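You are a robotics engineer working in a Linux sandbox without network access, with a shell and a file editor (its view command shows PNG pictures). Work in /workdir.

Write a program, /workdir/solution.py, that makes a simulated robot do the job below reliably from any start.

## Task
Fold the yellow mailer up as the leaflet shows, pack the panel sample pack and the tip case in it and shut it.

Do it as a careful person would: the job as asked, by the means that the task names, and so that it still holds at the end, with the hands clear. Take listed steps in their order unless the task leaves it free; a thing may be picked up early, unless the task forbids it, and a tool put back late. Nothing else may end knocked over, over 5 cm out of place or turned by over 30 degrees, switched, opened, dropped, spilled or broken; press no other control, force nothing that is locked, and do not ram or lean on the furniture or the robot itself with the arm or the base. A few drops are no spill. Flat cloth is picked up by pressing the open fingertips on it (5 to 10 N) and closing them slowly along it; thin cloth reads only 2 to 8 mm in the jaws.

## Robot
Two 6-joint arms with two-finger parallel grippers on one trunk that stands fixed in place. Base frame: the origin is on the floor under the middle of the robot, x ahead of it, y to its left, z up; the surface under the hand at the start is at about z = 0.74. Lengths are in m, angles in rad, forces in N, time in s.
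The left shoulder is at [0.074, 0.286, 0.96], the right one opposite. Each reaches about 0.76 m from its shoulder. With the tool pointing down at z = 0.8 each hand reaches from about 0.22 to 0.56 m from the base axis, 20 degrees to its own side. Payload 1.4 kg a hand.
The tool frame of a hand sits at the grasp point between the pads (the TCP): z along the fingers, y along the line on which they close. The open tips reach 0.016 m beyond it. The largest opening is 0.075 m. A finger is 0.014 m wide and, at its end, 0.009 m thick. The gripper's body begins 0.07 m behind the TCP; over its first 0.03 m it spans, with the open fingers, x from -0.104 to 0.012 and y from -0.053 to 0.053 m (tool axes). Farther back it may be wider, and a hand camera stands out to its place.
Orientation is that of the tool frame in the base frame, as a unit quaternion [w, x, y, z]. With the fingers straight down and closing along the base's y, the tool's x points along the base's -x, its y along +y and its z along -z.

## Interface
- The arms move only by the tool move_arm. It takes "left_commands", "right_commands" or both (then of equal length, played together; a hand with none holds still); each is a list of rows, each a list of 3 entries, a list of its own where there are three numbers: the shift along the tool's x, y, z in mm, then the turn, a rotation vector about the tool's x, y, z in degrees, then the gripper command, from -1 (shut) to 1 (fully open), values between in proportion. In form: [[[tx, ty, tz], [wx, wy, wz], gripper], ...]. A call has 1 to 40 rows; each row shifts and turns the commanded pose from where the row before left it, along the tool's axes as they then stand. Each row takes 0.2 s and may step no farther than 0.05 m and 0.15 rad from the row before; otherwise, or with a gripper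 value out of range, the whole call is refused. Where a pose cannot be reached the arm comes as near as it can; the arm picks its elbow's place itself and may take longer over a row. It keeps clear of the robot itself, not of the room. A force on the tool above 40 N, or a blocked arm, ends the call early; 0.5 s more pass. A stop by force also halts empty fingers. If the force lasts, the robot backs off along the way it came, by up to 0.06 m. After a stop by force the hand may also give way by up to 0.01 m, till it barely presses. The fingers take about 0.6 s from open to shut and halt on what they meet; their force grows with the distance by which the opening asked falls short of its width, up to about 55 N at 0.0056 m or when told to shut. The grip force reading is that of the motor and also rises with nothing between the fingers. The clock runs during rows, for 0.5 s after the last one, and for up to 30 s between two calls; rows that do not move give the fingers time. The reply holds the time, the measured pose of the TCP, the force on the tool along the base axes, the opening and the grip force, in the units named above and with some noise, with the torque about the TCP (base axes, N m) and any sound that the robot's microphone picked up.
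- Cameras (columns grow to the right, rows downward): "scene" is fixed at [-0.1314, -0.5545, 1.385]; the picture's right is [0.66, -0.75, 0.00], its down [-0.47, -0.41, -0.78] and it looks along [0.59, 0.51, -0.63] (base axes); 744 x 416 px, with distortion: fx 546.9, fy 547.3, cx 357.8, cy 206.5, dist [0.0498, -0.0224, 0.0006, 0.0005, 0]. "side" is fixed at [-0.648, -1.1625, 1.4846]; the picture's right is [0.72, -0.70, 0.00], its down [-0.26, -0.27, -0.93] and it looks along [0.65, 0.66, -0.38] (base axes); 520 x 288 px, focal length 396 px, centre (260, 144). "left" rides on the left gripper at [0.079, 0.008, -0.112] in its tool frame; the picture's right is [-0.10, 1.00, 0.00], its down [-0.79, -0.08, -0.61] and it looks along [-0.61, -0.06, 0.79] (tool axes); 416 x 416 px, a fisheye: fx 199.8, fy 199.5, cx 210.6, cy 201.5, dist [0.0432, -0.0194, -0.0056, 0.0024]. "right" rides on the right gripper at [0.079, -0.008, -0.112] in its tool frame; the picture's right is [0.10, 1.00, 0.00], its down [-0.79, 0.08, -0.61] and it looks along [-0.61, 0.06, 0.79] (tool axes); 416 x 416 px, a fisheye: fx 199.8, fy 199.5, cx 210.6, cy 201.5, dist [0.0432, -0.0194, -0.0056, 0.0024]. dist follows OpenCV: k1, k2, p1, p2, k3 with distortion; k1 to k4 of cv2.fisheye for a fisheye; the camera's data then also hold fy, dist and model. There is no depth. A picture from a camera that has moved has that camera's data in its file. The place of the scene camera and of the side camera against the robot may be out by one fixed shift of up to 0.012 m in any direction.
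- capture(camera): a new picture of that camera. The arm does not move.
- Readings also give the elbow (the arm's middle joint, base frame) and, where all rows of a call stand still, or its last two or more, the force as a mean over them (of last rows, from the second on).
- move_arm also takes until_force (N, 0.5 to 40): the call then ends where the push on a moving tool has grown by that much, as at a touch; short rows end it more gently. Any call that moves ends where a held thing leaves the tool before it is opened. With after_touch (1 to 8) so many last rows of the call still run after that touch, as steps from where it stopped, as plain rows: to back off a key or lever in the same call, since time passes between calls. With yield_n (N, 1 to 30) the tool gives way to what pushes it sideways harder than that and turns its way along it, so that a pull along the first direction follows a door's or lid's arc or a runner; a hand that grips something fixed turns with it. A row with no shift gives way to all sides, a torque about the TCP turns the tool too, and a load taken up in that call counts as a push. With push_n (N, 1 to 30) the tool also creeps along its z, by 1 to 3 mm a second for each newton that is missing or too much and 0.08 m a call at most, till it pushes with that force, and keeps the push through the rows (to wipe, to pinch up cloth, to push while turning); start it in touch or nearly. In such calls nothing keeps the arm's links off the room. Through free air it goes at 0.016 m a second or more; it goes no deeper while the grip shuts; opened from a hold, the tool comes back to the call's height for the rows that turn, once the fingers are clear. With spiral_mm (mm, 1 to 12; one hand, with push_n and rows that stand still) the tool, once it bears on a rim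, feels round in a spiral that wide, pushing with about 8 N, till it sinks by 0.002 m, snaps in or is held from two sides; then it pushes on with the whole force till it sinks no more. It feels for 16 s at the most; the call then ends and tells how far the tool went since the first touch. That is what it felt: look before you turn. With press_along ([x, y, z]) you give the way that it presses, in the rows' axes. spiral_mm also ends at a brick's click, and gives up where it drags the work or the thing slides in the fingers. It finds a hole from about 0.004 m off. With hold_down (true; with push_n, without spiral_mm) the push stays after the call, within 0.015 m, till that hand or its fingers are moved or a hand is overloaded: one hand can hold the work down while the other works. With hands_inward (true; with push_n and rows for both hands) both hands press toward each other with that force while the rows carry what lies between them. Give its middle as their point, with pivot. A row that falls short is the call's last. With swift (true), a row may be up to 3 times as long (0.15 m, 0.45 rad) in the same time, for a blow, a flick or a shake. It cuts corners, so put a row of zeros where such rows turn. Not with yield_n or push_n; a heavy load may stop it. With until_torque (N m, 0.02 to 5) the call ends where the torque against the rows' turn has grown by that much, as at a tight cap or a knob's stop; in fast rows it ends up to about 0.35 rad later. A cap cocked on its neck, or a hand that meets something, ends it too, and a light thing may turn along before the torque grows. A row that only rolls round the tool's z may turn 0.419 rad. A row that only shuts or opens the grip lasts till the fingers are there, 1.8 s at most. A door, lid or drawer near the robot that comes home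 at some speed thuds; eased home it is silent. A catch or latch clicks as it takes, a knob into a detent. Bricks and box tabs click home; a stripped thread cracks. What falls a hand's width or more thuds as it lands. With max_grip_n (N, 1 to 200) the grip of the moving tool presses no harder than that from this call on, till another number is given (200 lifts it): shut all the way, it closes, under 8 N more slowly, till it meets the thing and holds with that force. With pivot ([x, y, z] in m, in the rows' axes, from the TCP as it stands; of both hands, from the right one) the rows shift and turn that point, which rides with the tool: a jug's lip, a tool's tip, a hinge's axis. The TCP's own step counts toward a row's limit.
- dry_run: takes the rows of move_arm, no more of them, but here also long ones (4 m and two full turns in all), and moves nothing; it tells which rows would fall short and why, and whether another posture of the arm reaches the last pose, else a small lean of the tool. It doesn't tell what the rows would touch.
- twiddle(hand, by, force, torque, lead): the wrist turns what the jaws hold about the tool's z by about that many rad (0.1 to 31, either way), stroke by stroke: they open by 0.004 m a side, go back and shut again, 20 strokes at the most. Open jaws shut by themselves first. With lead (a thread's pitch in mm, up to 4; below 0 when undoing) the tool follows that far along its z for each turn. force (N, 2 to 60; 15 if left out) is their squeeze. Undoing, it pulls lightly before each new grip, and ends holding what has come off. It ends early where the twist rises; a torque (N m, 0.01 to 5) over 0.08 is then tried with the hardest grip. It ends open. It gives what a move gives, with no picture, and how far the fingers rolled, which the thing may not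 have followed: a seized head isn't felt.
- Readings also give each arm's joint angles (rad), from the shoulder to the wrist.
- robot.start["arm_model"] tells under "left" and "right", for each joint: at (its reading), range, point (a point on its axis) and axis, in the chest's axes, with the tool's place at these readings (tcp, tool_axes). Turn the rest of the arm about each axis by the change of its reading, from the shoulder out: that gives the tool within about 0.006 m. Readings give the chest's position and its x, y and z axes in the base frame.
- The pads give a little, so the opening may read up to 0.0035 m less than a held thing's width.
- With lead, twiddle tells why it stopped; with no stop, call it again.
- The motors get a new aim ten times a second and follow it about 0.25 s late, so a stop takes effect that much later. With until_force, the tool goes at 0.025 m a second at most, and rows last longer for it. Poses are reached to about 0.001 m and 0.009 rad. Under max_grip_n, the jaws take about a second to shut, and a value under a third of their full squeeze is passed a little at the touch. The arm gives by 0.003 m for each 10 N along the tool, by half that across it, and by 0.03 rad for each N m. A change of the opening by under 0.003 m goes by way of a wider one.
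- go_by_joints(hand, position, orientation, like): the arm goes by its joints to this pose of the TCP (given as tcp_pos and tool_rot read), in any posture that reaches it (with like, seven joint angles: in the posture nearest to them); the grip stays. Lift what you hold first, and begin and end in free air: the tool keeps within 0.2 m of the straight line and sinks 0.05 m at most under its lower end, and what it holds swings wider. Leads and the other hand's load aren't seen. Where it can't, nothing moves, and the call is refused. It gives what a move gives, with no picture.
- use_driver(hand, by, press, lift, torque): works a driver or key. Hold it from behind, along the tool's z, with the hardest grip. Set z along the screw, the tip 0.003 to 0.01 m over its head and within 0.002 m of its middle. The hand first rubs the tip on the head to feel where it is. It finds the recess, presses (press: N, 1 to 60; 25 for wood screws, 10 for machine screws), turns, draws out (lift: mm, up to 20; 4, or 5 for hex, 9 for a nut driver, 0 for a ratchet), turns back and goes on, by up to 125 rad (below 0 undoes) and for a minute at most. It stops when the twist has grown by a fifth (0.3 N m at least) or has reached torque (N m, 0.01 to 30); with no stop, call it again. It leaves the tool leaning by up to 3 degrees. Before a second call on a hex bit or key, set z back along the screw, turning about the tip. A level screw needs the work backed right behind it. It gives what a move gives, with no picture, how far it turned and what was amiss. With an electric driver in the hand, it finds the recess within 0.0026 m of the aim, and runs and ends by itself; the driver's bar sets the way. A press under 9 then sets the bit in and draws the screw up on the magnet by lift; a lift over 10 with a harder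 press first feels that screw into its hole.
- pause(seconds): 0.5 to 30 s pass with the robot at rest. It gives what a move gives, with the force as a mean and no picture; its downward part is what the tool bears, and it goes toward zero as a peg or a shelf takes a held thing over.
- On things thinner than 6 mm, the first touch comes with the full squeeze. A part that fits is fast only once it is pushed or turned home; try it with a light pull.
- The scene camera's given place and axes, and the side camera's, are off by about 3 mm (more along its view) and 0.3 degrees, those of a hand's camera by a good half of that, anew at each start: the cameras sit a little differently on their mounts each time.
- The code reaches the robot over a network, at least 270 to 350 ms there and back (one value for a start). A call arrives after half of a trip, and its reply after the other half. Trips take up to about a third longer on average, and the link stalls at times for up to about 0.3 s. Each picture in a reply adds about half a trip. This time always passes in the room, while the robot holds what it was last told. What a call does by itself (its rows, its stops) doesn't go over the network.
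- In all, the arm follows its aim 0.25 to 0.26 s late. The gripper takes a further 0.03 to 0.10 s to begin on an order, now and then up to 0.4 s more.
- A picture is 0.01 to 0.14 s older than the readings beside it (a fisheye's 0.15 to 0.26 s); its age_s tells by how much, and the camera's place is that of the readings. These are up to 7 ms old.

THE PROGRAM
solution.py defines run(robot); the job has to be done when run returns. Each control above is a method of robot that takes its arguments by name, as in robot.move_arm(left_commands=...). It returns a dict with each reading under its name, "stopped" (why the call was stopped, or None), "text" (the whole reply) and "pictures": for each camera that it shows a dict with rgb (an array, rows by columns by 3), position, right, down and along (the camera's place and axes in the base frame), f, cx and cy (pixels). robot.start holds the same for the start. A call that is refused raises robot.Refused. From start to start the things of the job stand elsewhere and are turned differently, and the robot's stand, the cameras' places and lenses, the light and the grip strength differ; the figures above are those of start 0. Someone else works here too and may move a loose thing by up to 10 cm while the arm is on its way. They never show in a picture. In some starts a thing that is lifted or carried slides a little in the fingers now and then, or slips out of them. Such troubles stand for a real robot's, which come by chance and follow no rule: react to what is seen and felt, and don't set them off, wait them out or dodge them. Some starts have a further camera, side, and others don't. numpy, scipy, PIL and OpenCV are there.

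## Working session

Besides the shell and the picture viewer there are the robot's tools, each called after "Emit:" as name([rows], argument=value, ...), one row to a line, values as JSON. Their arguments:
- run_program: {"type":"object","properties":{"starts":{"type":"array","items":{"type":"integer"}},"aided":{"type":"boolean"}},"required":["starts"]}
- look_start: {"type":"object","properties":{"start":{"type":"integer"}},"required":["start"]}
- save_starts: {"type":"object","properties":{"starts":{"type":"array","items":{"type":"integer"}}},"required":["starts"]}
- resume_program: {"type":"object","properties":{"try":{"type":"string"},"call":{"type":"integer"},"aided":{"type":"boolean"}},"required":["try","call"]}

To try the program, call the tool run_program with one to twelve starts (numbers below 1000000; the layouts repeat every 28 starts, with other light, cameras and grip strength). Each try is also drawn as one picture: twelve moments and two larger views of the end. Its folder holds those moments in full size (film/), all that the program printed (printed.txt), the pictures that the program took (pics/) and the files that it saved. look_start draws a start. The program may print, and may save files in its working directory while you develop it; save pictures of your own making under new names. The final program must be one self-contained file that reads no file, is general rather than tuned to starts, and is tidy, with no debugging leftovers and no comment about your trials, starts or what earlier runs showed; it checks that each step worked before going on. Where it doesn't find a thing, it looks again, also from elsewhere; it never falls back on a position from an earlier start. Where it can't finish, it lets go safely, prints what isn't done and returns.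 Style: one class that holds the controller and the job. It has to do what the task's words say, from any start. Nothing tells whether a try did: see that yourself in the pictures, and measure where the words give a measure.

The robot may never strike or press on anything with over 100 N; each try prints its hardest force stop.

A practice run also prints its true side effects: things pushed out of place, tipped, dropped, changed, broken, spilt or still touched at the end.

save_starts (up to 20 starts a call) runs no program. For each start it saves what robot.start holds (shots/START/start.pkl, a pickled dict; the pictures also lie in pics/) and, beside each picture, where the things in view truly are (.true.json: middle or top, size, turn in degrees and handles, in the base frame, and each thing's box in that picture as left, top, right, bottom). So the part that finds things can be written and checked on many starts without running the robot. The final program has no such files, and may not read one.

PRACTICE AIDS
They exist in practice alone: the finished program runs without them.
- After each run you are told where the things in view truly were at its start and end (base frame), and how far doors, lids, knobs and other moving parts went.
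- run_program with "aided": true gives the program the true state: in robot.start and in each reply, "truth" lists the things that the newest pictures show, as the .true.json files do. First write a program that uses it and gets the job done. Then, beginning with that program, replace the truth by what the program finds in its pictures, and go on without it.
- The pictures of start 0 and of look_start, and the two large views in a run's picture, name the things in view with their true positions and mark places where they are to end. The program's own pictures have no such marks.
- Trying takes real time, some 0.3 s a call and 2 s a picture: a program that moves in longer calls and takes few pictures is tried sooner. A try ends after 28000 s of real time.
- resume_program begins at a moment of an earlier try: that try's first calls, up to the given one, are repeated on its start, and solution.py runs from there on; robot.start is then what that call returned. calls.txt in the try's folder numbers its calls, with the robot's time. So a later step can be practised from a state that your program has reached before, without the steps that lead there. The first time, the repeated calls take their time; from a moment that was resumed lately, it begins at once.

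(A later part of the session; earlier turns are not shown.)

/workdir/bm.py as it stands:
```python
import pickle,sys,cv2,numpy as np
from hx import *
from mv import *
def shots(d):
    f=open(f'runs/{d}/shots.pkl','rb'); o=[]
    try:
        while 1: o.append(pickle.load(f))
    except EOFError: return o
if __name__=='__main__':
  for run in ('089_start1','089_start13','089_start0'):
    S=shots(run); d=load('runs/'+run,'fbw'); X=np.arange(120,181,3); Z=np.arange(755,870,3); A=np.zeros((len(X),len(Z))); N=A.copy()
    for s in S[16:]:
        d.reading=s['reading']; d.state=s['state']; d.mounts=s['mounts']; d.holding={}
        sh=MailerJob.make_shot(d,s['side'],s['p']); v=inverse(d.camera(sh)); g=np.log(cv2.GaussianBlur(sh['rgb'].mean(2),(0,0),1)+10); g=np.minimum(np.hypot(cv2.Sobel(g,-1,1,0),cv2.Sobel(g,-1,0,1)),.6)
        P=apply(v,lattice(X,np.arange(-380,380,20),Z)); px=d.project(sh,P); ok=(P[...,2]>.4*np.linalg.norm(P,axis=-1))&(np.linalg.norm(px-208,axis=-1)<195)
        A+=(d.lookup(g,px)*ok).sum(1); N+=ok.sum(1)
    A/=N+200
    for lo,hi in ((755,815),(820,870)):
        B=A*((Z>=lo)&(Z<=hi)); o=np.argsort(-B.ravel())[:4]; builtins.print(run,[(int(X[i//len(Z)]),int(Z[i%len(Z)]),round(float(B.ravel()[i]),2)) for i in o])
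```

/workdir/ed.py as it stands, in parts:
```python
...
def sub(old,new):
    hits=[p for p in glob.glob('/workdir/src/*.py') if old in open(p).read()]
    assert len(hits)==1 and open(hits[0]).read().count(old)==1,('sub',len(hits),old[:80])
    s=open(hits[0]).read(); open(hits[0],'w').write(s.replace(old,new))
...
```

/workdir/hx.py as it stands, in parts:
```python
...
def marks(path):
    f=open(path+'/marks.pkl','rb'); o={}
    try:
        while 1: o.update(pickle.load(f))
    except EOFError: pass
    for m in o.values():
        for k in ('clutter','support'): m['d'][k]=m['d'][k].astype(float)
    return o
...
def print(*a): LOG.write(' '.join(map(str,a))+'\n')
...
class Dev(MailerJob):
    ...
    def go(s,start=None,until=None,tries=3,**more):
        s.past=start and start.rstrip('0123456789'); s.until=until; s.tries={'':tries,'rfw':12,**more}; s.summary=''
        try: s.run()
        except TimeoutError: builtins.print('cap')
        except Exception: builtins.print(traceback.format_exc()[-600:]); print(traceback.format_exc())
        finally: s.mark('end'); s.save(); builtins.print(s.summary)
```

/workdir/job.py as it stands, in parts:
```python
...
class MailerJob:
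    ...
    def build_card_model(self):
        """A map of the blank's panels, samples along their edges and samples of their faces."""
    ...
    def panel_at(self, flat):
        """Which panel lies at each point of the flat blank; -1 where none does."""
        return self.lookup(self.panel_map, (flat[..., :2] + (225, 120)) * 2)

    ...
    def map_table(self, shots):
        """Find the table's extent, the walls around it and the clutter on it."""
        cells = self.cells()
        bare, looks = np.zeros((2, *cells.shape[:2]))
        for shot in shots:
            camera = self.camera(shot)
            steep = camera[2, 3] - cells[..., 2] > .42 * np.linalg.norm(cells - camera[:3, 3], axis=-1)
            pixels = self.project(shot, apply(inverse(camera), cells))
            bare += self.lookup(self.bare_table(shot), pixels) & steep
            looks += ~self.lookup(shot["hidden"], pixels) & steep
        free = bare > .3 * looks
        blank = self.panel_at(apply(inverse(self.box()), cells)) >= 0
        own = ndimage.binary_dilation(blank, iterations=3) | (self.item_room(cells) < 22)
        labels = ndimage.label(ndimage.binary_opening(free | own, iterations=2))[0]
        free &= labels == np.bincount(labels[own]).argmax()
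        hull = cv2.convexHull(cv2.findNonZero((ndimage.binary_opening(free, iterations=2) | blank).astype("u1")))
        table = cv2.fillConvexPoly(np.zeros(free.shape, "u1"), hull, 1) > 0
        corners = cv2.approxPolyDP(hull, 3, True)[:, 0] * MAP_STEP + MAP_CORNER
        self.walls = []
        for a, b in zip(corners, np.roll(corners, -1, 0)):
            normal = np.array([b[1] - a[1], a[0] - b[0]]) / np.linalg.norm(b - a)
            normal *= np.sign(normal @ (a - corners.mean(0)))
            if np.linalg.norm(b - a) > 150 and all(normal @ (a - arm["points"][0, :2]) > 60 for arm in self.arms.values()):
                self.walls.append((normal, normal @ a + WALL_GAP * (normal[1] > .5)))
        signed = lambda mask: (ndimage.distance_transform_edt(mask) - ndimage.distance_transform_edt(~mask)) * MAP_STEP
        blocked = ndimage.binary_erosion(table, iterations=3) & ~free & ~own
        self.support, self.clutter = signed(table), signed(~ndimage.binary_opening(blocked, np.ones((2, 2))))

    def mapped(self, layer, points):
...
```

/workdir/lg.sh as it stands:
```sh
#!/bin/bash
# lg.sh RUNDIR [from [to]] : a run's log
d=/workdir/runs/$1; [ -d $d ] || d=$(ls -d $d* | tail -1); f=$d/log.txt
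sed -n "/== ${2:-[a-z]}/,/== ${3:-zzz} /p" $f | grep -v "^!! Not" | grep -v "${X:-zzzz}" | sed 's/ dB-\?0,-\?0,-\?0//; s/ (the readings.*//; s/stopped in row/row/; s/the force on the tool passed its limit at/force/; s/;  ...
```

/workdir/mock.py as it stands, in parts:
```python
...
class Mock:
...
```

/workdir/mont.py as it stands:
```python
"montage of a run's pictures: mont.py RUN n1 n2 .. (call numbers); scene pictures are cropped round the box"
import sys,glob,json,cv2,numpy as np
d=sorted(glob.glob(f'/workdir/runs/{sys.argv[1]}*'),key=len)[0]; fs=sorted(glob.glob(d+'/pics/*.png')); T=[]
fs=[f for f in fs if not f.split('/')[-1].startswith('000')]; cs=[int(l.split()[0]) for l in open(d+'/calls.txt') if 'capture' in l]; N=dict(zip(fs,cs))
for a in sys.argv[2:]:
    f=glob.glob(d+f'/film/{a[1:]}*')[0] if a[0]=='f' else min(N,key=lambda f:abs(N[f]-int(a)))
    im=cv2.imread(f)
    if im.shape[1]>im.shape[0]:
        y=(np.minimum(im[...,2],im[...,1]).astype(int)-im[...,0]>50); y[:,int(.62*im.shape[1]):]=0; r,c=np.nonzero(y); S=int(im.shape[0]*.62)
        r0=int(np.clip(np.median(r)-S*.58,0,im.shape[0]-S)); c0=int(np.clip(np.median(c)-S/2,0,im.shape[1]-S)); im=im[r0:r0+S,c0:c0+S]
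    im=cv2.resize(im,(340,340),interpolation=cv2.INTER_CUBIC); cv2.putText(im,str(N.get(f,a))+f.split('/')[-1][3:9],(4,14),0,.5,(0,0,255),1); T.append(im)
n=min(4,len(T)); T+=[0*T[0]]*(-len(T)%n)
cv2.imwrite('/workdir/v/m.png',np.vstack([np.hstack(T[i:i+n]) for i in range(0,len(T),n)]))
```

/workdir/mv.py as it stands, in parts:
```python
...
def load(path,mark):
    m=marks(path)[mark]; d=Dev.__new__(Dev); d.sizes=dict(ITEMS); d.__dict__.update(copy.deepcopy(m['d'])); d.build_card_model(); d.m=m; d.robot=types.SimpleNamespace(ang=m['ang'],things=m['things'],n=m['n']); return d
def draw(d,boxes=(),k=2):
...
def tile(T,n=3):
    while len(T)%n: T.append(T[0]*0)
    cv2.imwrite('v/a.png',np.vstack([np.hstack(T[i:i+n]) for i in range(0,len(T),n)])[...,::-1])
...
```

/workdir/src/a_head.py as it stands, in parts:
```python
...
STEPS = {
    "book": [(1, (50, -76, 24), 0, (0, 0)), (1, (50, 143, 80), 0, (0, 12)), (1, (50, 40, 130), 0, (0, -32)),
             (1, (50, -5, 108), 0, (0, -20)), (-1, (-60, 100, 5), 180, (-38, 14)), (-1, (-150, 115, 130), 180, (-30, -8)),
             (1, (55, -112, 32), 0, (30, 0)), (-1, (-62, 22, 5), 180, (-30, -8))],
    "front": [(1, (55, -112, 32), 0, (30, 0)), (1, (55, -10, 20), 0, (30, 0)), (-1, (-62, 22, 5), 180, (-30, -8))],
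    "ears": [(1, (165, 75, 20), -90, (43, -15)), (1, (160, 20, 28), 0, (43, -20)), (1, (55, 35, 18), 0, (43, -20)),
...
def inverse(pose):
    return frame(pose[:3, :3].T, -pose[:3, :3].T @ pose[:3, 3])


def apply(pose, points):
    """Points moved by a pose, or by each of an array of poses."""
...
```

View /workdir/v/m.png

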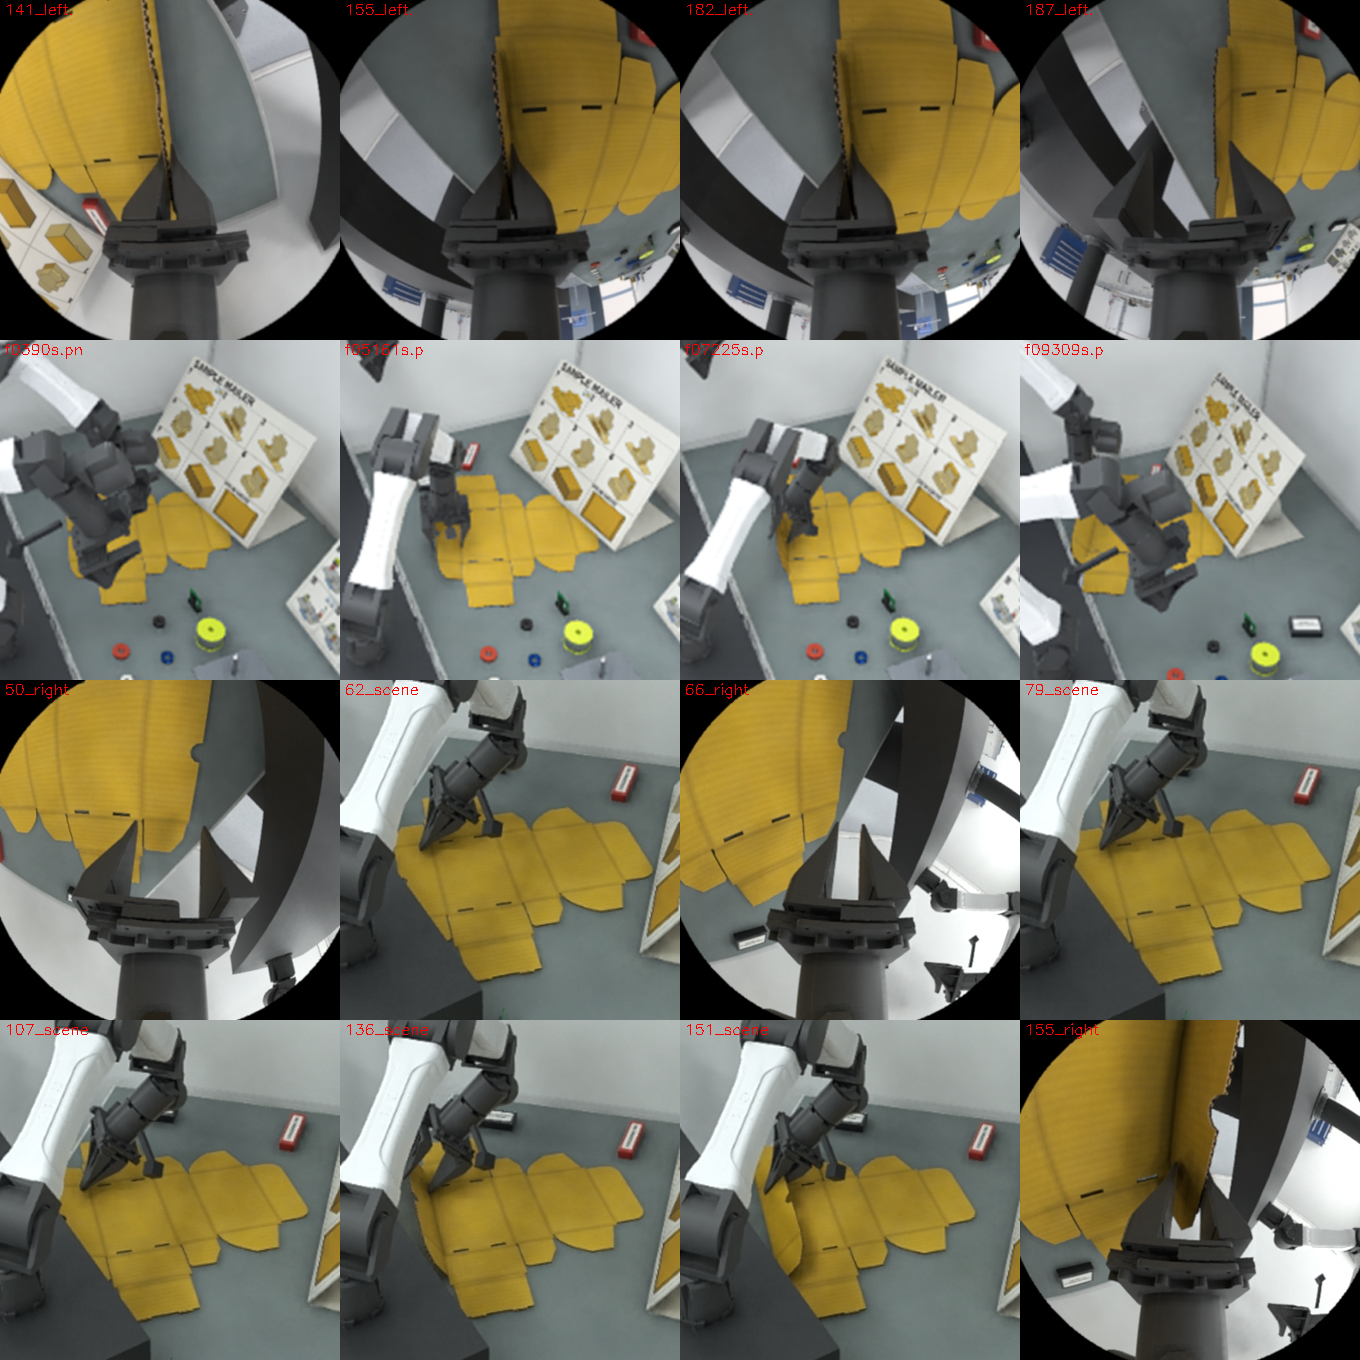

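```bash
cd /workdir && for s in 0 1 2 3 4 5 8 9 13 19 21 23; do echo -n "s$s: "; W=100 ./lg.sh 089_start$s rfw fbw | grep "^shut\|^roll\|^lifted\|STOP\|^nudged" | awk '/^shut/{printf " | %s %s %s %s",$2,$5,$6,$7} /^roll/{printf " > %s %s", $2, $6; for(i=7;i<=NF;i++) if($i~/^F=|^dB/) printf " %s",$i} /^lifted/{for(i=7;i<=NF;i++) if($i~/^F=/) printf " rest%s",$i} /STOP/{printf " STOP"} /^nudged/{printf " NUDGE"}'; echo; done; python3 - <<'E'
from mv import *
T=[]
for s,m in ((3,'rfw'),(4,'rfw'),(1,'rfw'),(9,'rfw'),(23,'rfw'),(2,'rfw')):
    d=load(f'runs/089_start{s}',m); T.append(draw(d)[40:360,60:500])
tile(T)
E
```

```text
s0:  | w56.9 -33,-114,-3 ln-1,-2 F-2,0,25 STOP > w62.5 ln-2,29 F=12 | w53.7 -34,-116,-2 ln0,-2 F-2,-2,16 STOP > w52.5 ln-1,29 F=44 restF=20 | w55.1 -34,-114,-2 ln-1,-3 F-2,0,17 STOP > w52.1 ln-2,27 F=47 restF=21 | w53.9 -36,-113,-2 ln1,-3 F3,-3,16 STOP > w53.3 ln3,25 dB1,-3,-0 F=21 | w53.6 35,-113,-3 ln0,-2 F-2,-2,17 STOP > w50.0 ln-1,24 F=48 restF=23 | w53.5 64,-112,-5 ln0,-3 F-2,1,16 > w47.4 ln1,44 F=70 restF=37
s1:  | w57.6 -62,-114,-1 ln0,-2 F0,0,25 > w0.0 ln1,44 dB-0,-11,2 F=6 | w48.3 -62,-119,0 ln-1,-2 F0,-3,15 > w0.0 ln1,44 dB0,-12,1 | w57.6 -63,-117,-2 ln0,-3 F-2,-6,17 > w51.2 ln0,45 dB2,-3,-0 F=53 restF=26 | w50.7 -62,-111,1 ln0,-3 F1,-1,8 > w48.2 ln-1,43 F=69 restF=37
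s2:  NUDGE NUDGE NUDGE | w57.3 34,-113,0 ln1,-2 F5,-5,25 > w8.1 ln0,43 F=12 | w56.5 35,-114,0 ln1,-2 F3,-1,18 > w49.3 ln1,44 F=58 restF=29 | w50.6 34,-108,0 ln1,-2 F2,-3,18 > w2.9 ln1,43 dB1,-22,-2 F=131 restF=69
s3:  STOP | w57.6 36,-113,0 ln-1,-2 F-3,-3,23 > w12.0 ln0,43 dB-1,-4,-1 F=14 | w52.4 38,-115,-1 ln-1,-3 F-1,-4,17 > w49.2 ln-2,44 F=62 restF=32 | w47.8 36,-106,-1 ln-1,-3 F-2,-3,18 > w9.9 ln-2,41 dB-1,-10,-1 F=126 restF=66
s4:  | w57.4 37,-113,-5 ln-1,-2 F-4,-2,24 > w56.1 ln0,28 F=32 restF=13 | w55.0 36,-114,-5 ln-1,-3 F0,-4,17 > w53.0 ln1,28 F=45 restF=21 | w53.9 37,-111,-5 ln-1,-3 F-4,-1,16 > w48.7 ln0,28 F=54 restF=27 | w51.3 36,-109,-5 ln-1,-3 F0,-2,16 > w43.4 ln0,27 F=67 restF=35
s5:  | w58.4 37,-113,-3 ln-1,-2 F1,1,24 > w0.0 ln0,44 dB1,-11,-1 F=14 | w54.7 34,-115,-2 ln0,-2 F-3,-2,15 > w50.2 ln-1,45 F=59 restF=30 | w48.9 36,-107,-2 ln0,-2 F-4,-2,17 > w36.4 ln0,44 F=92 restF=50
s8:  | w57.3 -33,-114,-3 ln0,-2 F-2,-1,24 STOP > w42.6 ln-2,43 F=3 | w57.5 37,-113,-3 ln-1,-2 F-3,-2,24 STOP > w66.5 ln-3,38 F=16 | w54.8 35,-116,-1 ln0,-2 F1,0,15 STOP > w54.9 ln-2,35 dB1,-5,0 F=22 | w53.8 36,-112,-2 ln0,-2 F-3,-1,17 STOP > w49.1 ln-1,33 F=58 restF=28 | w51.2 36,-110,-2 ln0,-2 F-3,-1,18 STOP > w30.9 ln-2,43 dB2,-7,-2 F=102 restF=53
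s9:  | w41.6 -62,-117,0 ln-1,0 F-1,-2,25 > w0.2 ln3,44 dB-1,-4,1 | w57.2 -62,-113,-3 ln-1,-2 F0,-3,24 > w3.9 ln4,44 dB-1,-7,2 NUDGE | w57.5 -61,-113,-3 ln-1,-2 F-1,0,24 > w8.6 ln4,44 dB-1,-9,2 F=13 NUDGE | w49.3 -62,-116,-2 ln-1,-3 F0,-3,17 > w49.5 ln2,43 F=58 restF=29 | w50.3 -61,-110,-3 ln-1,-2 F1,-1,17 > w2.3 ln3,43 dB-0,-31,2 F=133 restF=93
s13:  | w58.0 -32,-112,-4 ln-1,-2 F-3,-2,23 > w19.1 ln-2,42 dB1,-6,1 F=9 | w57.2 -34,-116,-3 ln-1,-2 F-3,-1,17 > w50.5 ln-3,45 F=57 restF=29 | w50.7 -35,-109,-3 ln0,-2 F0,1,17 > w35.1 ln-3,43 F=93 restF=50
s19:  | w57.1 64,-115,-3 ln-1,-2 F0,0,24 > w0.2 ln-2,43 dB1,-9,-2 F=15 | w55.1 36,-116,-2 ln0,-2 F1,0,16 > w48.6 ln-2,44 dB1,-3,-0 F=63 restF=34
s21:  STOP | w56.9 -62,-114,0 ln-1,-2 F-3,0,23 STOP > w56.0 ln-2,14 F=3 | w56.0 -34,-119,1 ln0,-2 F-3,-2,14 STOP > w54.8 ln-3,14 | w56.1 -61,-118,0 ln-1,-2 F-1,1,17 STOP > w56.1 ln-3,16 F=5 | w56.0 -35,-118,0 ln-1,-2 F-1,-1,15 STOP > w58.6 ln-2,14 dB-2,-3,0 | w55.0 -64,-117,1 ln0,-2 F2,1,16 STOP > w54.6 ln0,8 | w56.7 -64,-118,1 ln1,-2 F2,-1,14 STOP > w55.9 ln1,8 | w55.7 -61,-118,1 ln-1,-2 F-2,0,16 STOP > w54.9 ln-2,15 | w55.6 -64,-118,2 ln0,-2 F4,-1,14 STOP > w55.0 ln1,10 F=7 | w54.5 -34,-118,1 ln-1,-2 F-2,-3,16 STOP > w60.2 ln-3,16 | w55.3 -36,-117,2 ln0,-2 F1,-1,15 STOP > w55.1 ln0,8 | w54.7 -36,-117,2 ln0,-2 F1,-2,13 STOP > w57.7 ln0,11
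s23:  | w57.2 33,-113,-2 ln1,-2 F3,-2,24 > w0.2 ln2,43 dB-0,-6,-0 F=7 | w44.5 36,-121,0 ln0,-1 F2,-3,15 > w0.0 ln2,43 dB-2,-7,1 F=6 | w59.9 62,-117,-2 ln0,-2 F3,-2,17 > w19.4 ln2,43 dB-1,-6,-1 F=18 | w55.2 35,-113,-2 ln0,-2 F1,-1,16 > w49.0 ln3,44 F=66 restF=34
```

View /workdir/v/a.png

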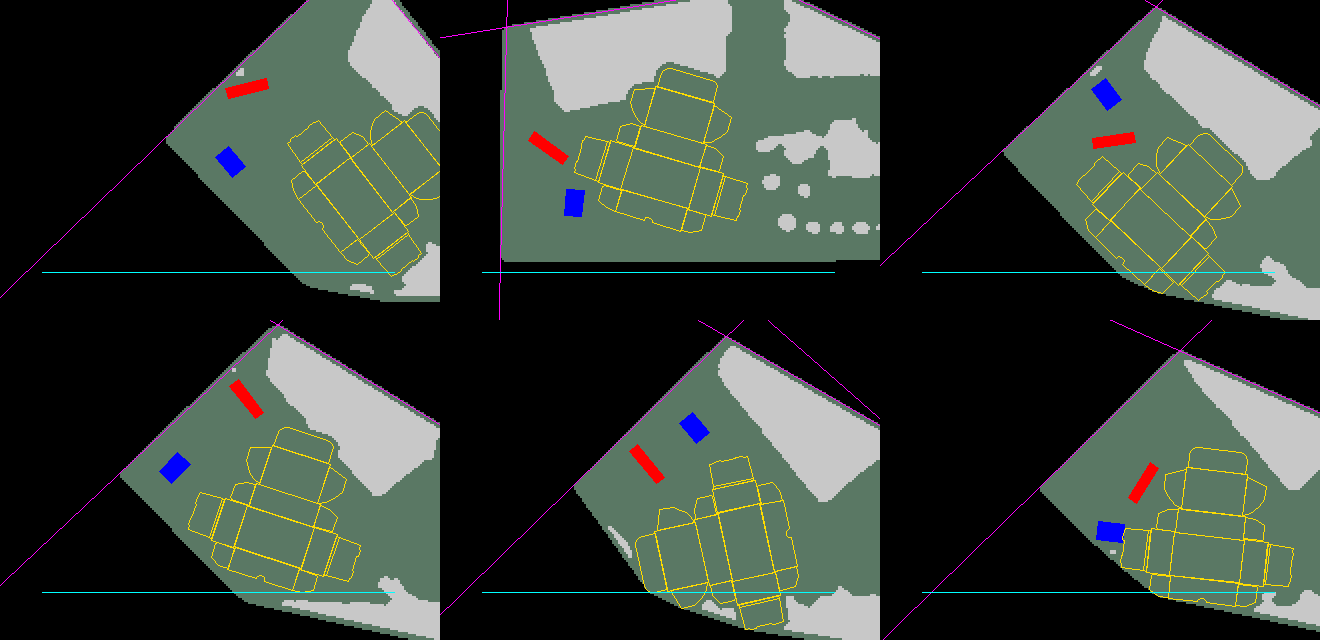

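```bash
cd /workdir && echo "### 2"; X='^swing\|^astride' W=130 ./lg.sh 089_start2 fbw | head -40; echo "### 23"; X='^swing\|^astride' W=130 ./lg.sh 089_start23 fbw | head -36; echo "### 8";  W=130 ./lg.sh 089_start8 ptc | head -50
```

```text
### 2
== fbw call 121 t 261 w 340
stage sample pack 33 [ 230. -480.] #121 
!! the sample pack has moved.
  SHORT#124 right True row 5 (row 5: joint 4 at its end; short by 0.005 m and 0.0 rad)
  SHORT#125 right True row 1 (row 1: joint 4 at its end; short by 0.02 m and 0.052 rad)
== fbw2 call 128 t 281 w 369
stage tip case 31 [ 245. -480.] #128 
!! the tip case has moved.
== fbw3 call 135 t 301 w 399
stage sample pack 32 [ 230. -480.] #135 
picked w43.1 g27 #140 -253,43,6 ln0,0 F0,0,2 
down w43.1 g27 #145 213,-122,8 ln0,0 F-1,1,1 
!! the right arm has no room.
== fbw4 call 153 t 347 w 449
!! the right arm has no room.
== end call 157 t 367 w 469 rss 225
### 23
== fbw call 113 t 238 w 297
stage sample pack 43 [ 365. -480.] #113 
picked w43.0 g29 #119 313,89,6 ln-21,-10 F7,2,-1 
down w43.0 g29 #125 17,-246,8 ln-7,22 F-1,2,0 
stage tip case 40 [ 275. -480.] #128 
!! the tip case has moved.
== fbw2 call 135 t 292 w 361
stage tip case 40 [ 275. -480.] #135 
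!! the tip case has moved.
== fbw3 call 142 t 314 w 392
stage tip case 40 [ 275. -480.] #142 
picked w24.9 g29 #148 159,276,8 ln-7,-3 F0,-1,0 
down w24.9 g28 #153 -68,-230,9 ln0,7 F1,1,1 
front w3.3 g10 #166 59,-41,25 ln1,-4 F0,2,11 dB0,15,1 F=85
   see#169 watch  F90/80 
placed w3.4 g10 #169 57,-58,19 ln-5,-9 F4,1,11 F=80
placed w2.8 g8 #171 56,-56,18 ln-3,-5 F3,-1,10 F=85
room book -7 [ 281. -108.  743.  -60.] #171 
!! the front is out of the right hand's reach.
== fbw4 call 177 t 400 w 502
front w2.3 g25 #188 62,-51,18 ln0,-1 F0,3,-1 dB-0,1,0 tilt2 B=2
placed w2.3 g24 #191 60,-56,20 ln0,-1 F0,0,2 dB-3,-2,1 tilt4 
room book -5 [ 301. -124.  743.  -59.] #191 dB-3,-2,1 tilt4 
!! the front is out of the right hand's reach.
  SHORT#198 right True row 4 (row 4: joint 4 at its end; short by 0.009 m and 0.0 rad)
  SHORT#199 right True row 1 (row 1: joint 4 at its end; short by 0.019 m and 0.0 rad)
== end call 200 t 455 w 563 rss 239
### 8
== ptc call 439 t 966 w 1360
room pack 17 [ 387. -221.  743.  -86.] #439 
  STOP#449 row 1 (right hand): force 42 N
!! row 1 (right hand): force 42 N
== ptc2 call 454 t 997 w 1385
room pack 18 [ 387. -221.  743.  -86.] #454 t+=92
!! the tip case is not where it was.
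== ptc3 call 462 t 1014 w 1398
wall w8.5 g58 #480 -85,-9,33 ln0,-33 F5,2,4 
placed w8.5 g58 #482 -87,-7,33 ln0,-33 F-2,0,0 dB-3,-2,-0 
room pack 22 [ 401. -203.  743.  -77.] #482 dB-3,-2,-0 
picked w25.0 g28 #491 177,-214,7 ln-3,6 F0,-1,-1 dB-3,1,0 t-=90
down w25.0 g28 #498 1,25,16 ln-5,-18 F2,-6,19 dB-3,-1,0 lid=-1
packed [-2. 31.] #503 
== psp call 503 t 1096 w 1467
stage sample pack 44 [ 275. -480.] #504 
!! the sample pack is not where it was.
== psp2 call 511 t 1123 w 1490
stage sample pack 43 [ 275. -480.] #515 dB-3,-1,-0 
picked w45.5 g27 #522 52,180,6 ln-7,-11 F-1,-2,5 dB-3,-1,-0 
  STOP#524 row 7 (right hand): the held thing left the tool
!! row 7 (right hand): the held thing left the tool.
  SHORT#526 right True row 4 (row 4: the arm can't take that pose from this posture; short by 0.01 m and 0.0 rad)
  SHORT#527 right True row 1 (row 1: the arm can't take that pose from this posture; short by 0.022 m and 0.052 rad)
== psp3 call 530 t 1167 w 1525
!! an item is not in sight.
== psp4 call 547 t 1205 w 1558
stage sample pack 43 [ 275. -480.] #551 
!! the sample pack has moved.
== end call 559 t 1239 w 1585 rss 249
```

```bash
cd /workdir && cat dg.py lay.py t2.py mock.py ed.py; python3 - <<'E'
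from bm import *
for s in (2,23,8):
    last={}
    for x in shots(f'089_start{s}'):
        for n in ('tip case','panel sample pack'):
            if n in x['things']:
                t=x['things'][n]; p=np.r_[np.array(t['centre'])*1000,t['yaw']]
                if n in last and np.abs(p-last[n]).max()>6: builtins.print(s,x['n'],n,last[n],p,x['by'][-3:])
                last[n]=p
E
```

```text
"best place of steps: dg.py step[,side] layouts.."
from mv import *
from lay import SRC
def lay(k):
    m=marks(f'runs/{SRC[k][0]}_start{k}')[SRC[k][1]]; d=Dev.__new__(Dev); d.__dict__.update(dict(locked=set(),holding={},packed=set(),sizes=dict(ITEMS))); d.__dict__.update(m['d']); d.build_card_model(); return d
def why(d,side,P):
    angles,elbow,wrist=d.linkage(side,P); q=d.postures(side,P); lo,hi=d.arms[side]['range'].T; e=d.ease(side,P)
    lim=2*np.degrees(np.minimum(q-lo,hi-q)-.05); parts=d.hand_parts(side,50); pts=apply(P,np.vstack(parts[1:2]+parts[3:])); x,y,z=pts.T
    c={'j%d'%i:lim[i] for i in range(6)}; c['span']=np.degrees(angles[2]-.3); c['plate']=np.maximum(x-175,z-857).min(); c['mast']=np.linalg.norm(np.linspace(elbow[:2],wrist[:2],7),axis=-1).min()-130
    c['room']=d.room(pts).min()-12; c['wrist']=d.room(wrist)-70; c['elbow']=d.room(elbow)-70; c['table']=3*(z.min()-d.state[BOX][2]-8)
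    k=min(c,key=lambda k:abs(c[k]-e)); return '%s%.0f'%(k+':',e)
ANG={'book':{'front':40},'front':{'front':80,'back':68},'ears':{'front':85,'back':68}}
def setang(d,step):
    a=ANG.get(step)
    if a is None:
        a={'front':88,'back':88,**{w+' ear'+e:90 for w in('front','back') for e in '+-'}}
        if step!='roll': a.update({w+e:90 for w in('outer','top','inner') for e in '+-'})
    for k,v in a.items(): d.state[FOLD+INDEX[k]]=v
if __name__=='__main__':
  T=[]
  for k in map(int,sys.argv[2:]):
    d=lay(k); d.items={}
    for a in sys.argv[1].split(':'):
        step,side=(a.split(',')+['1'])[:2]; side=int(side); step=step.replace('_',' '); setang(d,step)
        pl=lattice(np.arange(210,520,10),np.arange(-440,260,15),d.state[BOX][2],np.arange(-170,0,8)).reshape(-1,4); r=np.concatenate([d.fitness(step,side,p)[0] for p in np.array_split(pl,4)]); b=pl[r.argmax()]; d.state[BOX]=b
        w=[why(d,h,d.box()@P) for h,P in d.step_poses(step,side)]
        print(k,a,'room %.0f n%d'%(r.max(),(r>6).sum()),b[[0,1,3]].round().astype(int),'card%.0f'%(d.room(apply(d.box(),d.step_points(step,side))).min()-6),*['%d%s'%(i,x) for i,x in enumerate(w) if float(x.split(':')[1])<r.max()+8])
        T.append(draw(d))
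  tile(T[:8],4)
from mv import *
SRC={0:('082','ct'),2:('082','ct'),3:('082','ct'),19:('082','ct'),23:('082','ct'),**{k:('083','ct') for k in (1,5,9,12,13,24)},**{k:('084','end') for k in (4,8,10,11,14,15,16,17,18,20,21,22)}}
SRC.update({k:('085','rfw') for k in (0,1,2,4,9,19,21,23,24)})
def lay(k): return load(f'/workdir/runs/{SRC[k][0]}_start{k}',SRC[k][1])
if __name__=='__main__':
    T=[]; G=''
    for k in sorted(SRC):
        d=lay(k); im=draw(d)[60:,100:-20]; im=np.ascontiguousarray(im); cv2.putText(im,str(k),(5,20),0,.7,(255,255,255),2); T.append(cv2.resize(im,None,fx=.72,fy=.72,interpolation=cv2.INTER_AREA)); G+=f' {k}:{d.gauge.round()}'
    tile(T,5); print(G)
from mock import *
import mock,hx
from lay import SRC
from mv import draw,tile
for k in map(int,sys.argv[2:]):
    m=pickle.load(open(f'runs/{SRC[k][0]}_start{k}/marks.pkl','rb'))[SRC[k][1]]; d=M.__new__(M); d.__dict__.update(dict(locked=set(),moves=dict.fromkeys(ITEMS,0),clicks=0,holding={},packed=set(),explored=True,sizes=dict(ITEMS))); d.__dict__.update(m['d']); d.build_card_model(); d.robot=Mock(d)
    print('\nLAYOUT',k); d.go(None,sys.argv[1])
"dry run of the whole job with perfect moves: mock.py RUNDIR MARK [start] [until]"
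from hx import *
from dg import why
class Mock:
    def __init__(s,d): s.d=d; s.n=0; s.things={}; s.ang={}; s.pose={k:d.forward(k,d.joints(k)) for k in HAND}
    def move_arm(s,left_commands=None,right_commands=None,**kw):
        d=s.d; side=-1 if left_commands else 1; r=dict(d.reading); r['stopped']=None; r['text']='click'; r={k:v for k,v in r.items() if 'reach' not in k}; s.n+=1; worst=0
        q=d.joints(side); s.pose[side]=d.command[side]
        rows=left_commands or right_commands
        for t,w,g in rows:
            assert np.linalg.norm(t)<=50 and np.radians(np.linalg.norm(w))<=.15,(t,w)
        P=[d.command[side]]
        for t,w,g in rows[:0:-1]: P.append(P[-1]@inverse(frame(turn(np.radians(w)),t)))
        e=d.ease(side,np.array([d.corrected(side,q,d.weight_torques(side,q),d.state) for q in d.postures(side,np.array(P[::2]))])); by=[f.name for f in traceback.extract_stack()[-7:-2] if f.name not in('move','play','act','achieve','take','stay','push')]
        if e.min()<(-6 if 'travel' not in by else -25) and (by,round(e.min()/4))!=getattr(s,'said',0): s.said=by,round(e.min()/4); q=d.postures(side,P[::2][e.argmin()]); print(' [%d %s %s@%s]'%(side,'/'.join(by[-2:]),why(d,side,d.corrected(side,q,d.weight_torques(side,q),d.state)),apply(inverse(d.box())@P[::2][e.argmin()],(0,0,TIP)).round().astype(int).tolist()))
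        q,miss=d.posture(side,d.command[side],0)
        if miss>2: r['text']+='row %d: x short by %.3f m and 0 rad'%(len(rows),miss/1000); print('  short',side,round(miss),traceback.extract_stack()[-4].name,why(d,side,d.command[side]))
        full=np.array(r[HAND[side]+'_joint angles'],float); full[JOINTS]=q; r[HAND[side]+'_joint angles']=full
        st=[f for f in traceback.extract_stack()]; names=[f.name for f in st]
        h=d.holding.get(side,(None,))[0]; w=2.7
        if 'grip_wall' in names or h=='wall': w=9
        if 'lever_front' in names: w=55
        if 'pick' in names: w=ITEMS[s.item][1]
        if h in ITEMS: w=ITEMS[h][1]
        r[HAND[side]+'_gripper_width']=max(d.opening[side],w)/1000; return r
    def pause(s,seconds): return s.d.reading
class M(Dev):
    def look(s,side,t=()): return 0
    def overlook(s,first=1): [s.let_go(k) for k in HAND]; r=[round(s.vantage(k,215,(0,45,-45))[1]) for k in HAND]; max(r)<0 and print('overlook',r)
    def sight_item(s,side,name): return 0
    def pick(s,name,*a): s.robot.item=name; super().pick(name,*a)
    def nudge(s,pose,points,normals,middle,gyration,worth,height=0):
        side=super().nudge(pose,points,normals,middle,gyration,worth,height)
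        tip=apply(inverse(pose)@s.true_pose(side),(0,0,TIP)); i=np.linalg.norm((points-46*normals-tip)[:,:2],axis=1).argmin()
        push,arm=-48*normals[i],points[i]-middle; spin=np.cross(arm,push)[2]/(gyration**2+arm@arm); end=pose@planar(*(points[i]+push),np.degrees(spin))@planar(*-points[i],0)
        print('    nudge',side,'item' if height else 'box',points[i][:2].round(),round(worth(pose[None])[0]),round(worth(end[None])[0]))
        if height: s.items[[k for k,v in s.items.items() if v is pose][0]]=end
        else: s.set_box(end)
        return side
    def note(s,tag='',side=None,*a):
        if not side and (os.environ.get('V') or tag.startswith('room') and float(tag[:tag.index('[')].split()[-1])<4): print('   ',tag)
    hist=[]
    def mark(s,n):
        LOG.write(n+' ' if n[-1].isdigit() or os.environ.get('V') else '.')
        if n in ('rfw','fbw','ffw','flfe','frfe','rlw','ptc','psp','ftf','flw','sl','end'): s.hist.append((s.state.copy(),dict(s.items)))
    def tell(s,*a): pass
    def save(s): pass
    def carry(s,side,way): LOG.write('c%s '%END[side]); super().carry(side,way)
if __name__=='__main__':
    m=pickle.load(open(f'runs/{sys.argv[1]}/marks.pkl','rb'))[sys.argv[2]]; d=M.__new__(M); d.__dict__.update(dict(locked=set(),moves=dict.fromkeys(ITEMS,0),clicks=0,holding={},packed=set(),explored=True,sizes=dict(ITEMS))); d.__dict__.update(m['d']); d.build_card_model(); d.robot=Mock(d)
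    d.go(*sys.argv[3:])
    from mv import draw,tile
    T=[]
    for st,it in d.hist: d.state,d.items=st,it; T.append(draw(d))
    tile(T[:12],4)
"ed.sub(old,new) over src/*; ed.fn(name,text) replaces a method"
import glob,re,os
def sub(old,new):
    hits=[p for p in glob.glob('/workdir/src/*.py') if old in open(p).read()]
    assert len(hits)==1 and open(hits[0]).read().count(old)==1,('sub',len(hits),old[:80])
    s=open(hits[0]).read(); open(hits[0],'w').write(s.replace(old,new))
def fn(name,text):
    for p in glob.glob('/workdir/src/*.py'):
        s=open(p).read(); m=re.search(r'(    @staticmethod\n)?    def %s\(.*?(?=\n\n    (def |@|# ---)|\n\n\ndef |\n?\Z)'%name,s,re.S)
        if m: open(p,'w').write(s[:m.start()]+text.strip('\n')+s[m.end():]); return
    raise KeyError(name)
def show(*names):
    s=''.join(open(p).read() for p in sorted(glob.glob('/workdir/src/*.py')))
    for name in names: print(re.search(r'    def %s\(.*?(?=\n\n    (def |@|# ---)|\n\n\ndef |\n?\Z)'%name,s,re.S)[0])
import atexit; atexit.register(lambda:os.system('/workdir/mk.sh'))
if __name__=='__main__':
    import sys; show(*sys.argv[1:])
2 64 tip case [ 451. -112.  748.  149.] [456. -99. 748. 162.] ['raise_front', 'shove', 'overlook']
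2 73 tip case [456. -99. 748. 162.] [ 459.  -81.  748. -179.] ['raise_front', 'shove', 'overlook']
2 73 panel sample pack [327. -25. 749.  79.] [335.   0. 749.  87.] ['raise_front', 'shove', 'overlook']
2 148 panel sample pack [335.   0. 749.  87.] [ 242. -480.  749.   20.] ['<genexpr>', 'stage', 'sight_item']
23 128 panel sample pack [584. -87. 749.  38.] [ 368. -473.  749.  -60.] ['<genexpr>', 'stage', 'sight_item']
23 130 tip case [492.  32. 748.  39.] [415.  57. 748.  42.] ['stage', 'pick', 'sight_item']
23 132 tip case [415.  57. 748.  42.] [398.  62. 748.  42.] ['watch', 'look', 'look']
23 156 tip case [398.  62. 748.  42.] [ 280. -473.  748.  -80.] ['<genexpr>', 'stage', 'sight_item']
8 139 tip case [466.  27. 748. 135.] [ 235. -480.  748. -140.] ['<genexpr>', 'stage', 'sight_item']
8 151 panel sample pack [ 571. -202.  749.   76.] [ 589. -200.  749.   78.] ['watch', 'look', 'look']
8 451 tip case [ 235. -480.  748. -140.] [ 236. -421.  748. -137.] ['watch', 'look', 'look']
8 495 tip case [ 236. -421.  748. -137.] [ 399. -193.  843.  -77.] ['watch', 'look', 'look']
8 502 tip case [ 399. -193.  843.  -77.] [ 432. -191.  751.  -76.] ['watch', 'look', 'look']
```

```bash
cd /workdir && cat > e_.py <<'E'
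from ed import *
sub("""        blocked = ndimage.binary_erosion(table, iterations=3) & ~free & ~own
        self.support, self.clutter = signed(table), signed(~ndimage.binary_opening(blocked, np.ones((2, 2))))
""","""        blocked = ndimage.binary_opening(ndimage.binary_erosion(table, iterations=3) & ~free & ~own, np.ones((2, 2)))
        self.support, self.clutter = signed(table), signed(~self.unbitten(blocked, own))

    @staticmethod
    def unbitten(blocked, own):
        \"\"\"Large things have straight edges also where the blank lies against or under them.\"\"\"
        labels, count = ndimage.label(blocked)
        for thing in (labels == label for label in range(1, count + 1)):
            if thing.sum() > 500:
                hull = cv2.fillConvexPoly(np.zeros(thing.shape, "u1"), cv2.convexHull(cv2.findNonZero(thing.astype("u1"))), 1)
                blocked = blocked | (hull > 0) & own & ndimage.binary_dilation(thing, iterations=14)
        return blocked
""")
sub("""    "book": [(1, (50, -76, 24), 0, (0, 0)),""","""    "book": [(1, (50, -81, 10), 0, (0, 0)),""")
sub("""(-30, -8)),
             (1, (55, -112, 32), 0, (30, 0)), (-1, (-62, 22, 5), 180, (-30, -8))],
    "front\"""","""(-30, -8))],
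    "front\"""")
E
python3 e_.py; cat > lay.py <<'E'
from mv import *
SRC={0:('082','ct'),2:('082','ct'),3:('082','ct'),19:('082','ct'),23:('082','ct'),**{k:('083','ct') for k in (1,5,9,12,13,24)},**{k:('084','end') for k in (4,8,10,11,14,15,16,17,18,20,21,22)}}
SRC.update({k:('085','rfw') for k in (0,1,2,4,9,19,21,23,24)})
SRC.update({k:('089','rfw') for k in (0,1,2,3,4,5,8,9,13,19,21,23)})
try: SRC.update(eval(open('/workdir/src.txt').read()))
except FileNotFoundError: pass
def fix(d,k):
    if SRC[k][0]<'090':
        cells=d.cells(); own=ndimage.binary_dilation(d.panel_at(apply(inverse(d.box()),cells))>=0,iterations=4)
        m=~d.unbitten(d.clutter<0,own); d.clutter=(ndimage.distance_transform_edt(m)-ndimage.distance_transform_edt(~m))*MAP_STEP
        d.walls=[(n,o+26*(n[1]>.5)) for n,o in d.walls]
    d.tried=Counter(); return d
def lay(k,cls=Dev):
    f=open(f'/workdir/runs/{SRC[k][0][:3]}_start{SRC[k][2] if len(SRC[k])>2 else k}/marks.pkl','rb'); m={}
    while SRC[k][1] not in m: m=pickle.load(f)
    m=m[SRC[k][1]]; d=cls.__new__(cls); d.__dict__.update(dict(locked=set(),moves=dict.fromkeys(ITEMS,0),clicks=0,holding={},packed=set(),explored=True,sizes=dict(ITEMS))); d.__dict__.update(m['d'])
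    d.clutter=d.clutter.astype(float); d.support=d.support.astype(float); d.build_card_model(); return fix(d,k)
if __name__=='__main__':
    T=[]
    for k in sorted(SRC):
        d=lay(k); im=draw(d)[60:,100:-20]; im=np.ascontiguousarray(im); cv2.putText(im,str(k),(5,20),0,.7,(255,255,255),2); T.append(cv2.resize(im,None,fx=.72,fy=.72,interpolation=cv2.INTER_AREA))
    tile(T,5)
E
python3 - <<'E'
s=open('dg.py').read()
i=s.index('from lay import SRC'); j=s.index('def why')
open('dg.py','w').write(s[:i]+'from lay import SRC,lay\n'+s[j:])
open('t2.py','w').write('''from mock import *
from lay import lay
from mv import draw,tile
for k in map(int,sys.argv[2:]):
    d=lay(k,M); d.robot=Mock(d); d.hist=[]
    print('\\nLAYOUT',k); d.go(None,sys.argv[1],tries=6)
    pickle.dump(d.hist,open(f'/tmp/hist{k}.pkl','wb'))
''')
E
python3 lay.py; python3 dg.py book 0 1 2 3 5 8 9 13 21 23 & python3 dg.py book:book,-1 4 19 > /tmp/o; wait; cat /tmp/o; python3 lay.py
```

```text
0 book room 6 n1 [ 330 -125  -98] card8 0plate:14 1j3:14 4span:8
1 book room 5 n0 [ 310 -140  -42] card22 0plate:5 1j3:11 3j5:10
2 book room 9 n2 [ 330 -200  -66] card8 0plate:11 1j3:12
3 book room 15 n57 [ 340 -260  -74] card15 0plate:21 1j3:15 4span:20
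5 book room 15 n36 [ 330 -170  -90] card26 0plate:21 1j3:15 4span:18
8 book room 8 n2 [ 320 -170  -50] card14 0plate:8 1j3:12 3j5:15
9 book room 6 n1 [330 -80 -98] card12 0plate:14 1j3:6
13 book room 14 n34 [ 330 -170  -90] card33 0plate:21 1j3:14 4span:17
21 book room 3 n0 [ 320 -185  -58] card1 0plate:3
23 book room 5 n0 [ 310 -140  -42] card8 0plate:5 1j3:9 3j5:10 4room:13
4 book room 5 n0 [ 330   25 -114] card9 0plate:7 1j3:5 4j3:6
4 book,-1 room 5 n0 [ 330  175 -122] card4 1j3:7
19 book room 7 n1 [ 330   25 -114] card14 0plate:7 1j3:8 4j3:7
19 book,-1 room 16 n40 [330 175 -90] card29 0plate:21 1j3:16 4span:16
```

View /workdir/v/a.png

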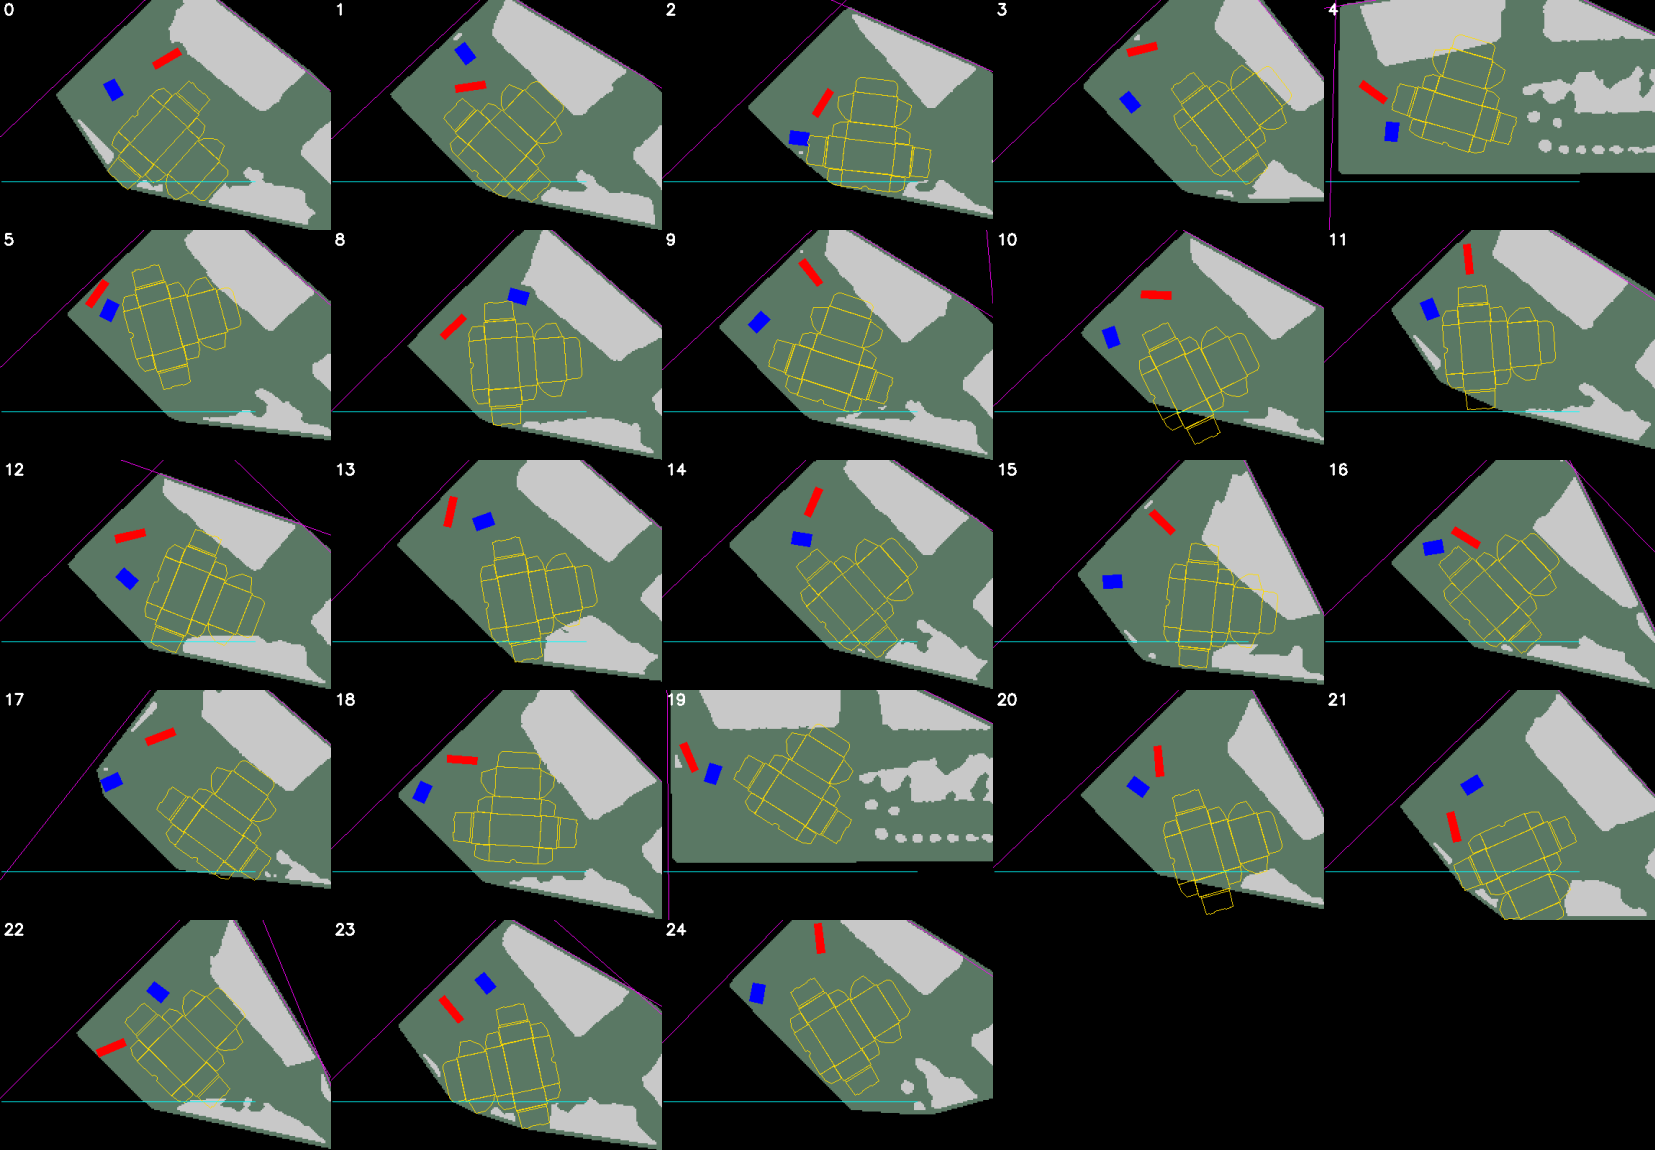

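```bash
cd /workdir && python3 mont.py 089_start8 443 451 457 506 517 529 533 537 541 546 549 553; python3 - <<'E'
from bm import *
for x in shots('089_start8'):
    if x['n']>500:
        t=x['things']['panel sample pack']; builtins.print(x['n'],x['side'],np.round(np.array(t['centre'])*1000),t['yaw'],t.get('tilt'),{k:v[:2,3] for k,v in x['items'].items() if k[0]=='s'},x['by'][-2:],end='; ')
E
```

```text
502 1 [ 593. -200.  749.] 76.0 0 {'sample pack': array([ 566.1, -202.8])} ['look', 'look']; 503 1 [ 593. -200.  749.] 76.0 0 {'sample pack': array([ 566.1, -202.8])} ['pack', 'sight_item']; 506 1 [ 593. -200.  749.] 76.0 0 {} ['pick', 'sight_item']; 508 1 [ 593. -200.  749.] 76.0 0 {} ['look', 'look']; 511 1 [ 593. -200.  749.] 76.0 0 {} ['recover', 'overlook']; 514 -1 [ 593. -200.  749.] 76.0 0 {} ['pack', 'find_items']; 517 1 [ 593. -200.  749.] 76.0 0 {} ['pick', 'sight_item']; 530 1 [ 596. -196.  749.] 82.0 0 {} ['recover', 'overlook']; 533 -1 [ 596. -196.  749.] 82.0 0 {} ['pack', 'find_items']; 535 -1 [ 596. -196.  749.] 82.0 0 {} ['pack', 'find_items']; 537 -1 [ 596. -196.  749.] 82.0 0 {} ['pack', 'find_items']; 540 1 [ 596. -196.  749.] 82.0 0 {} ['pack', 'find_items']; 542 1 [ 596. -196.  749.] 82.0 0 {} ['pack', 'find_items']; 544 1 [ 596. -196.  749.] 82.0 0 {} ['pack', 'find_items']; 547 1 [ 596. -196.  749.] 82.0 0 {} ['recover', 'overlook']; 550 -1 [ 596. -196.  749.] 82.0 0 {} ['pack', 'find_items']; 553 1 [ 596. -196.  749.] 82.0 0 {} ['pick', 'sight_item']; 555 1 [ 596. -196.  749.] 82.0 0 {'sample pack': array([ 577.7, -152.2])} ['look', 'look']; 558 1 [ 596. -196.  749.] 82.0 0 {'sample pack': array([ 577.7, -152.2])} ['recover', 'overlook']; 
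```

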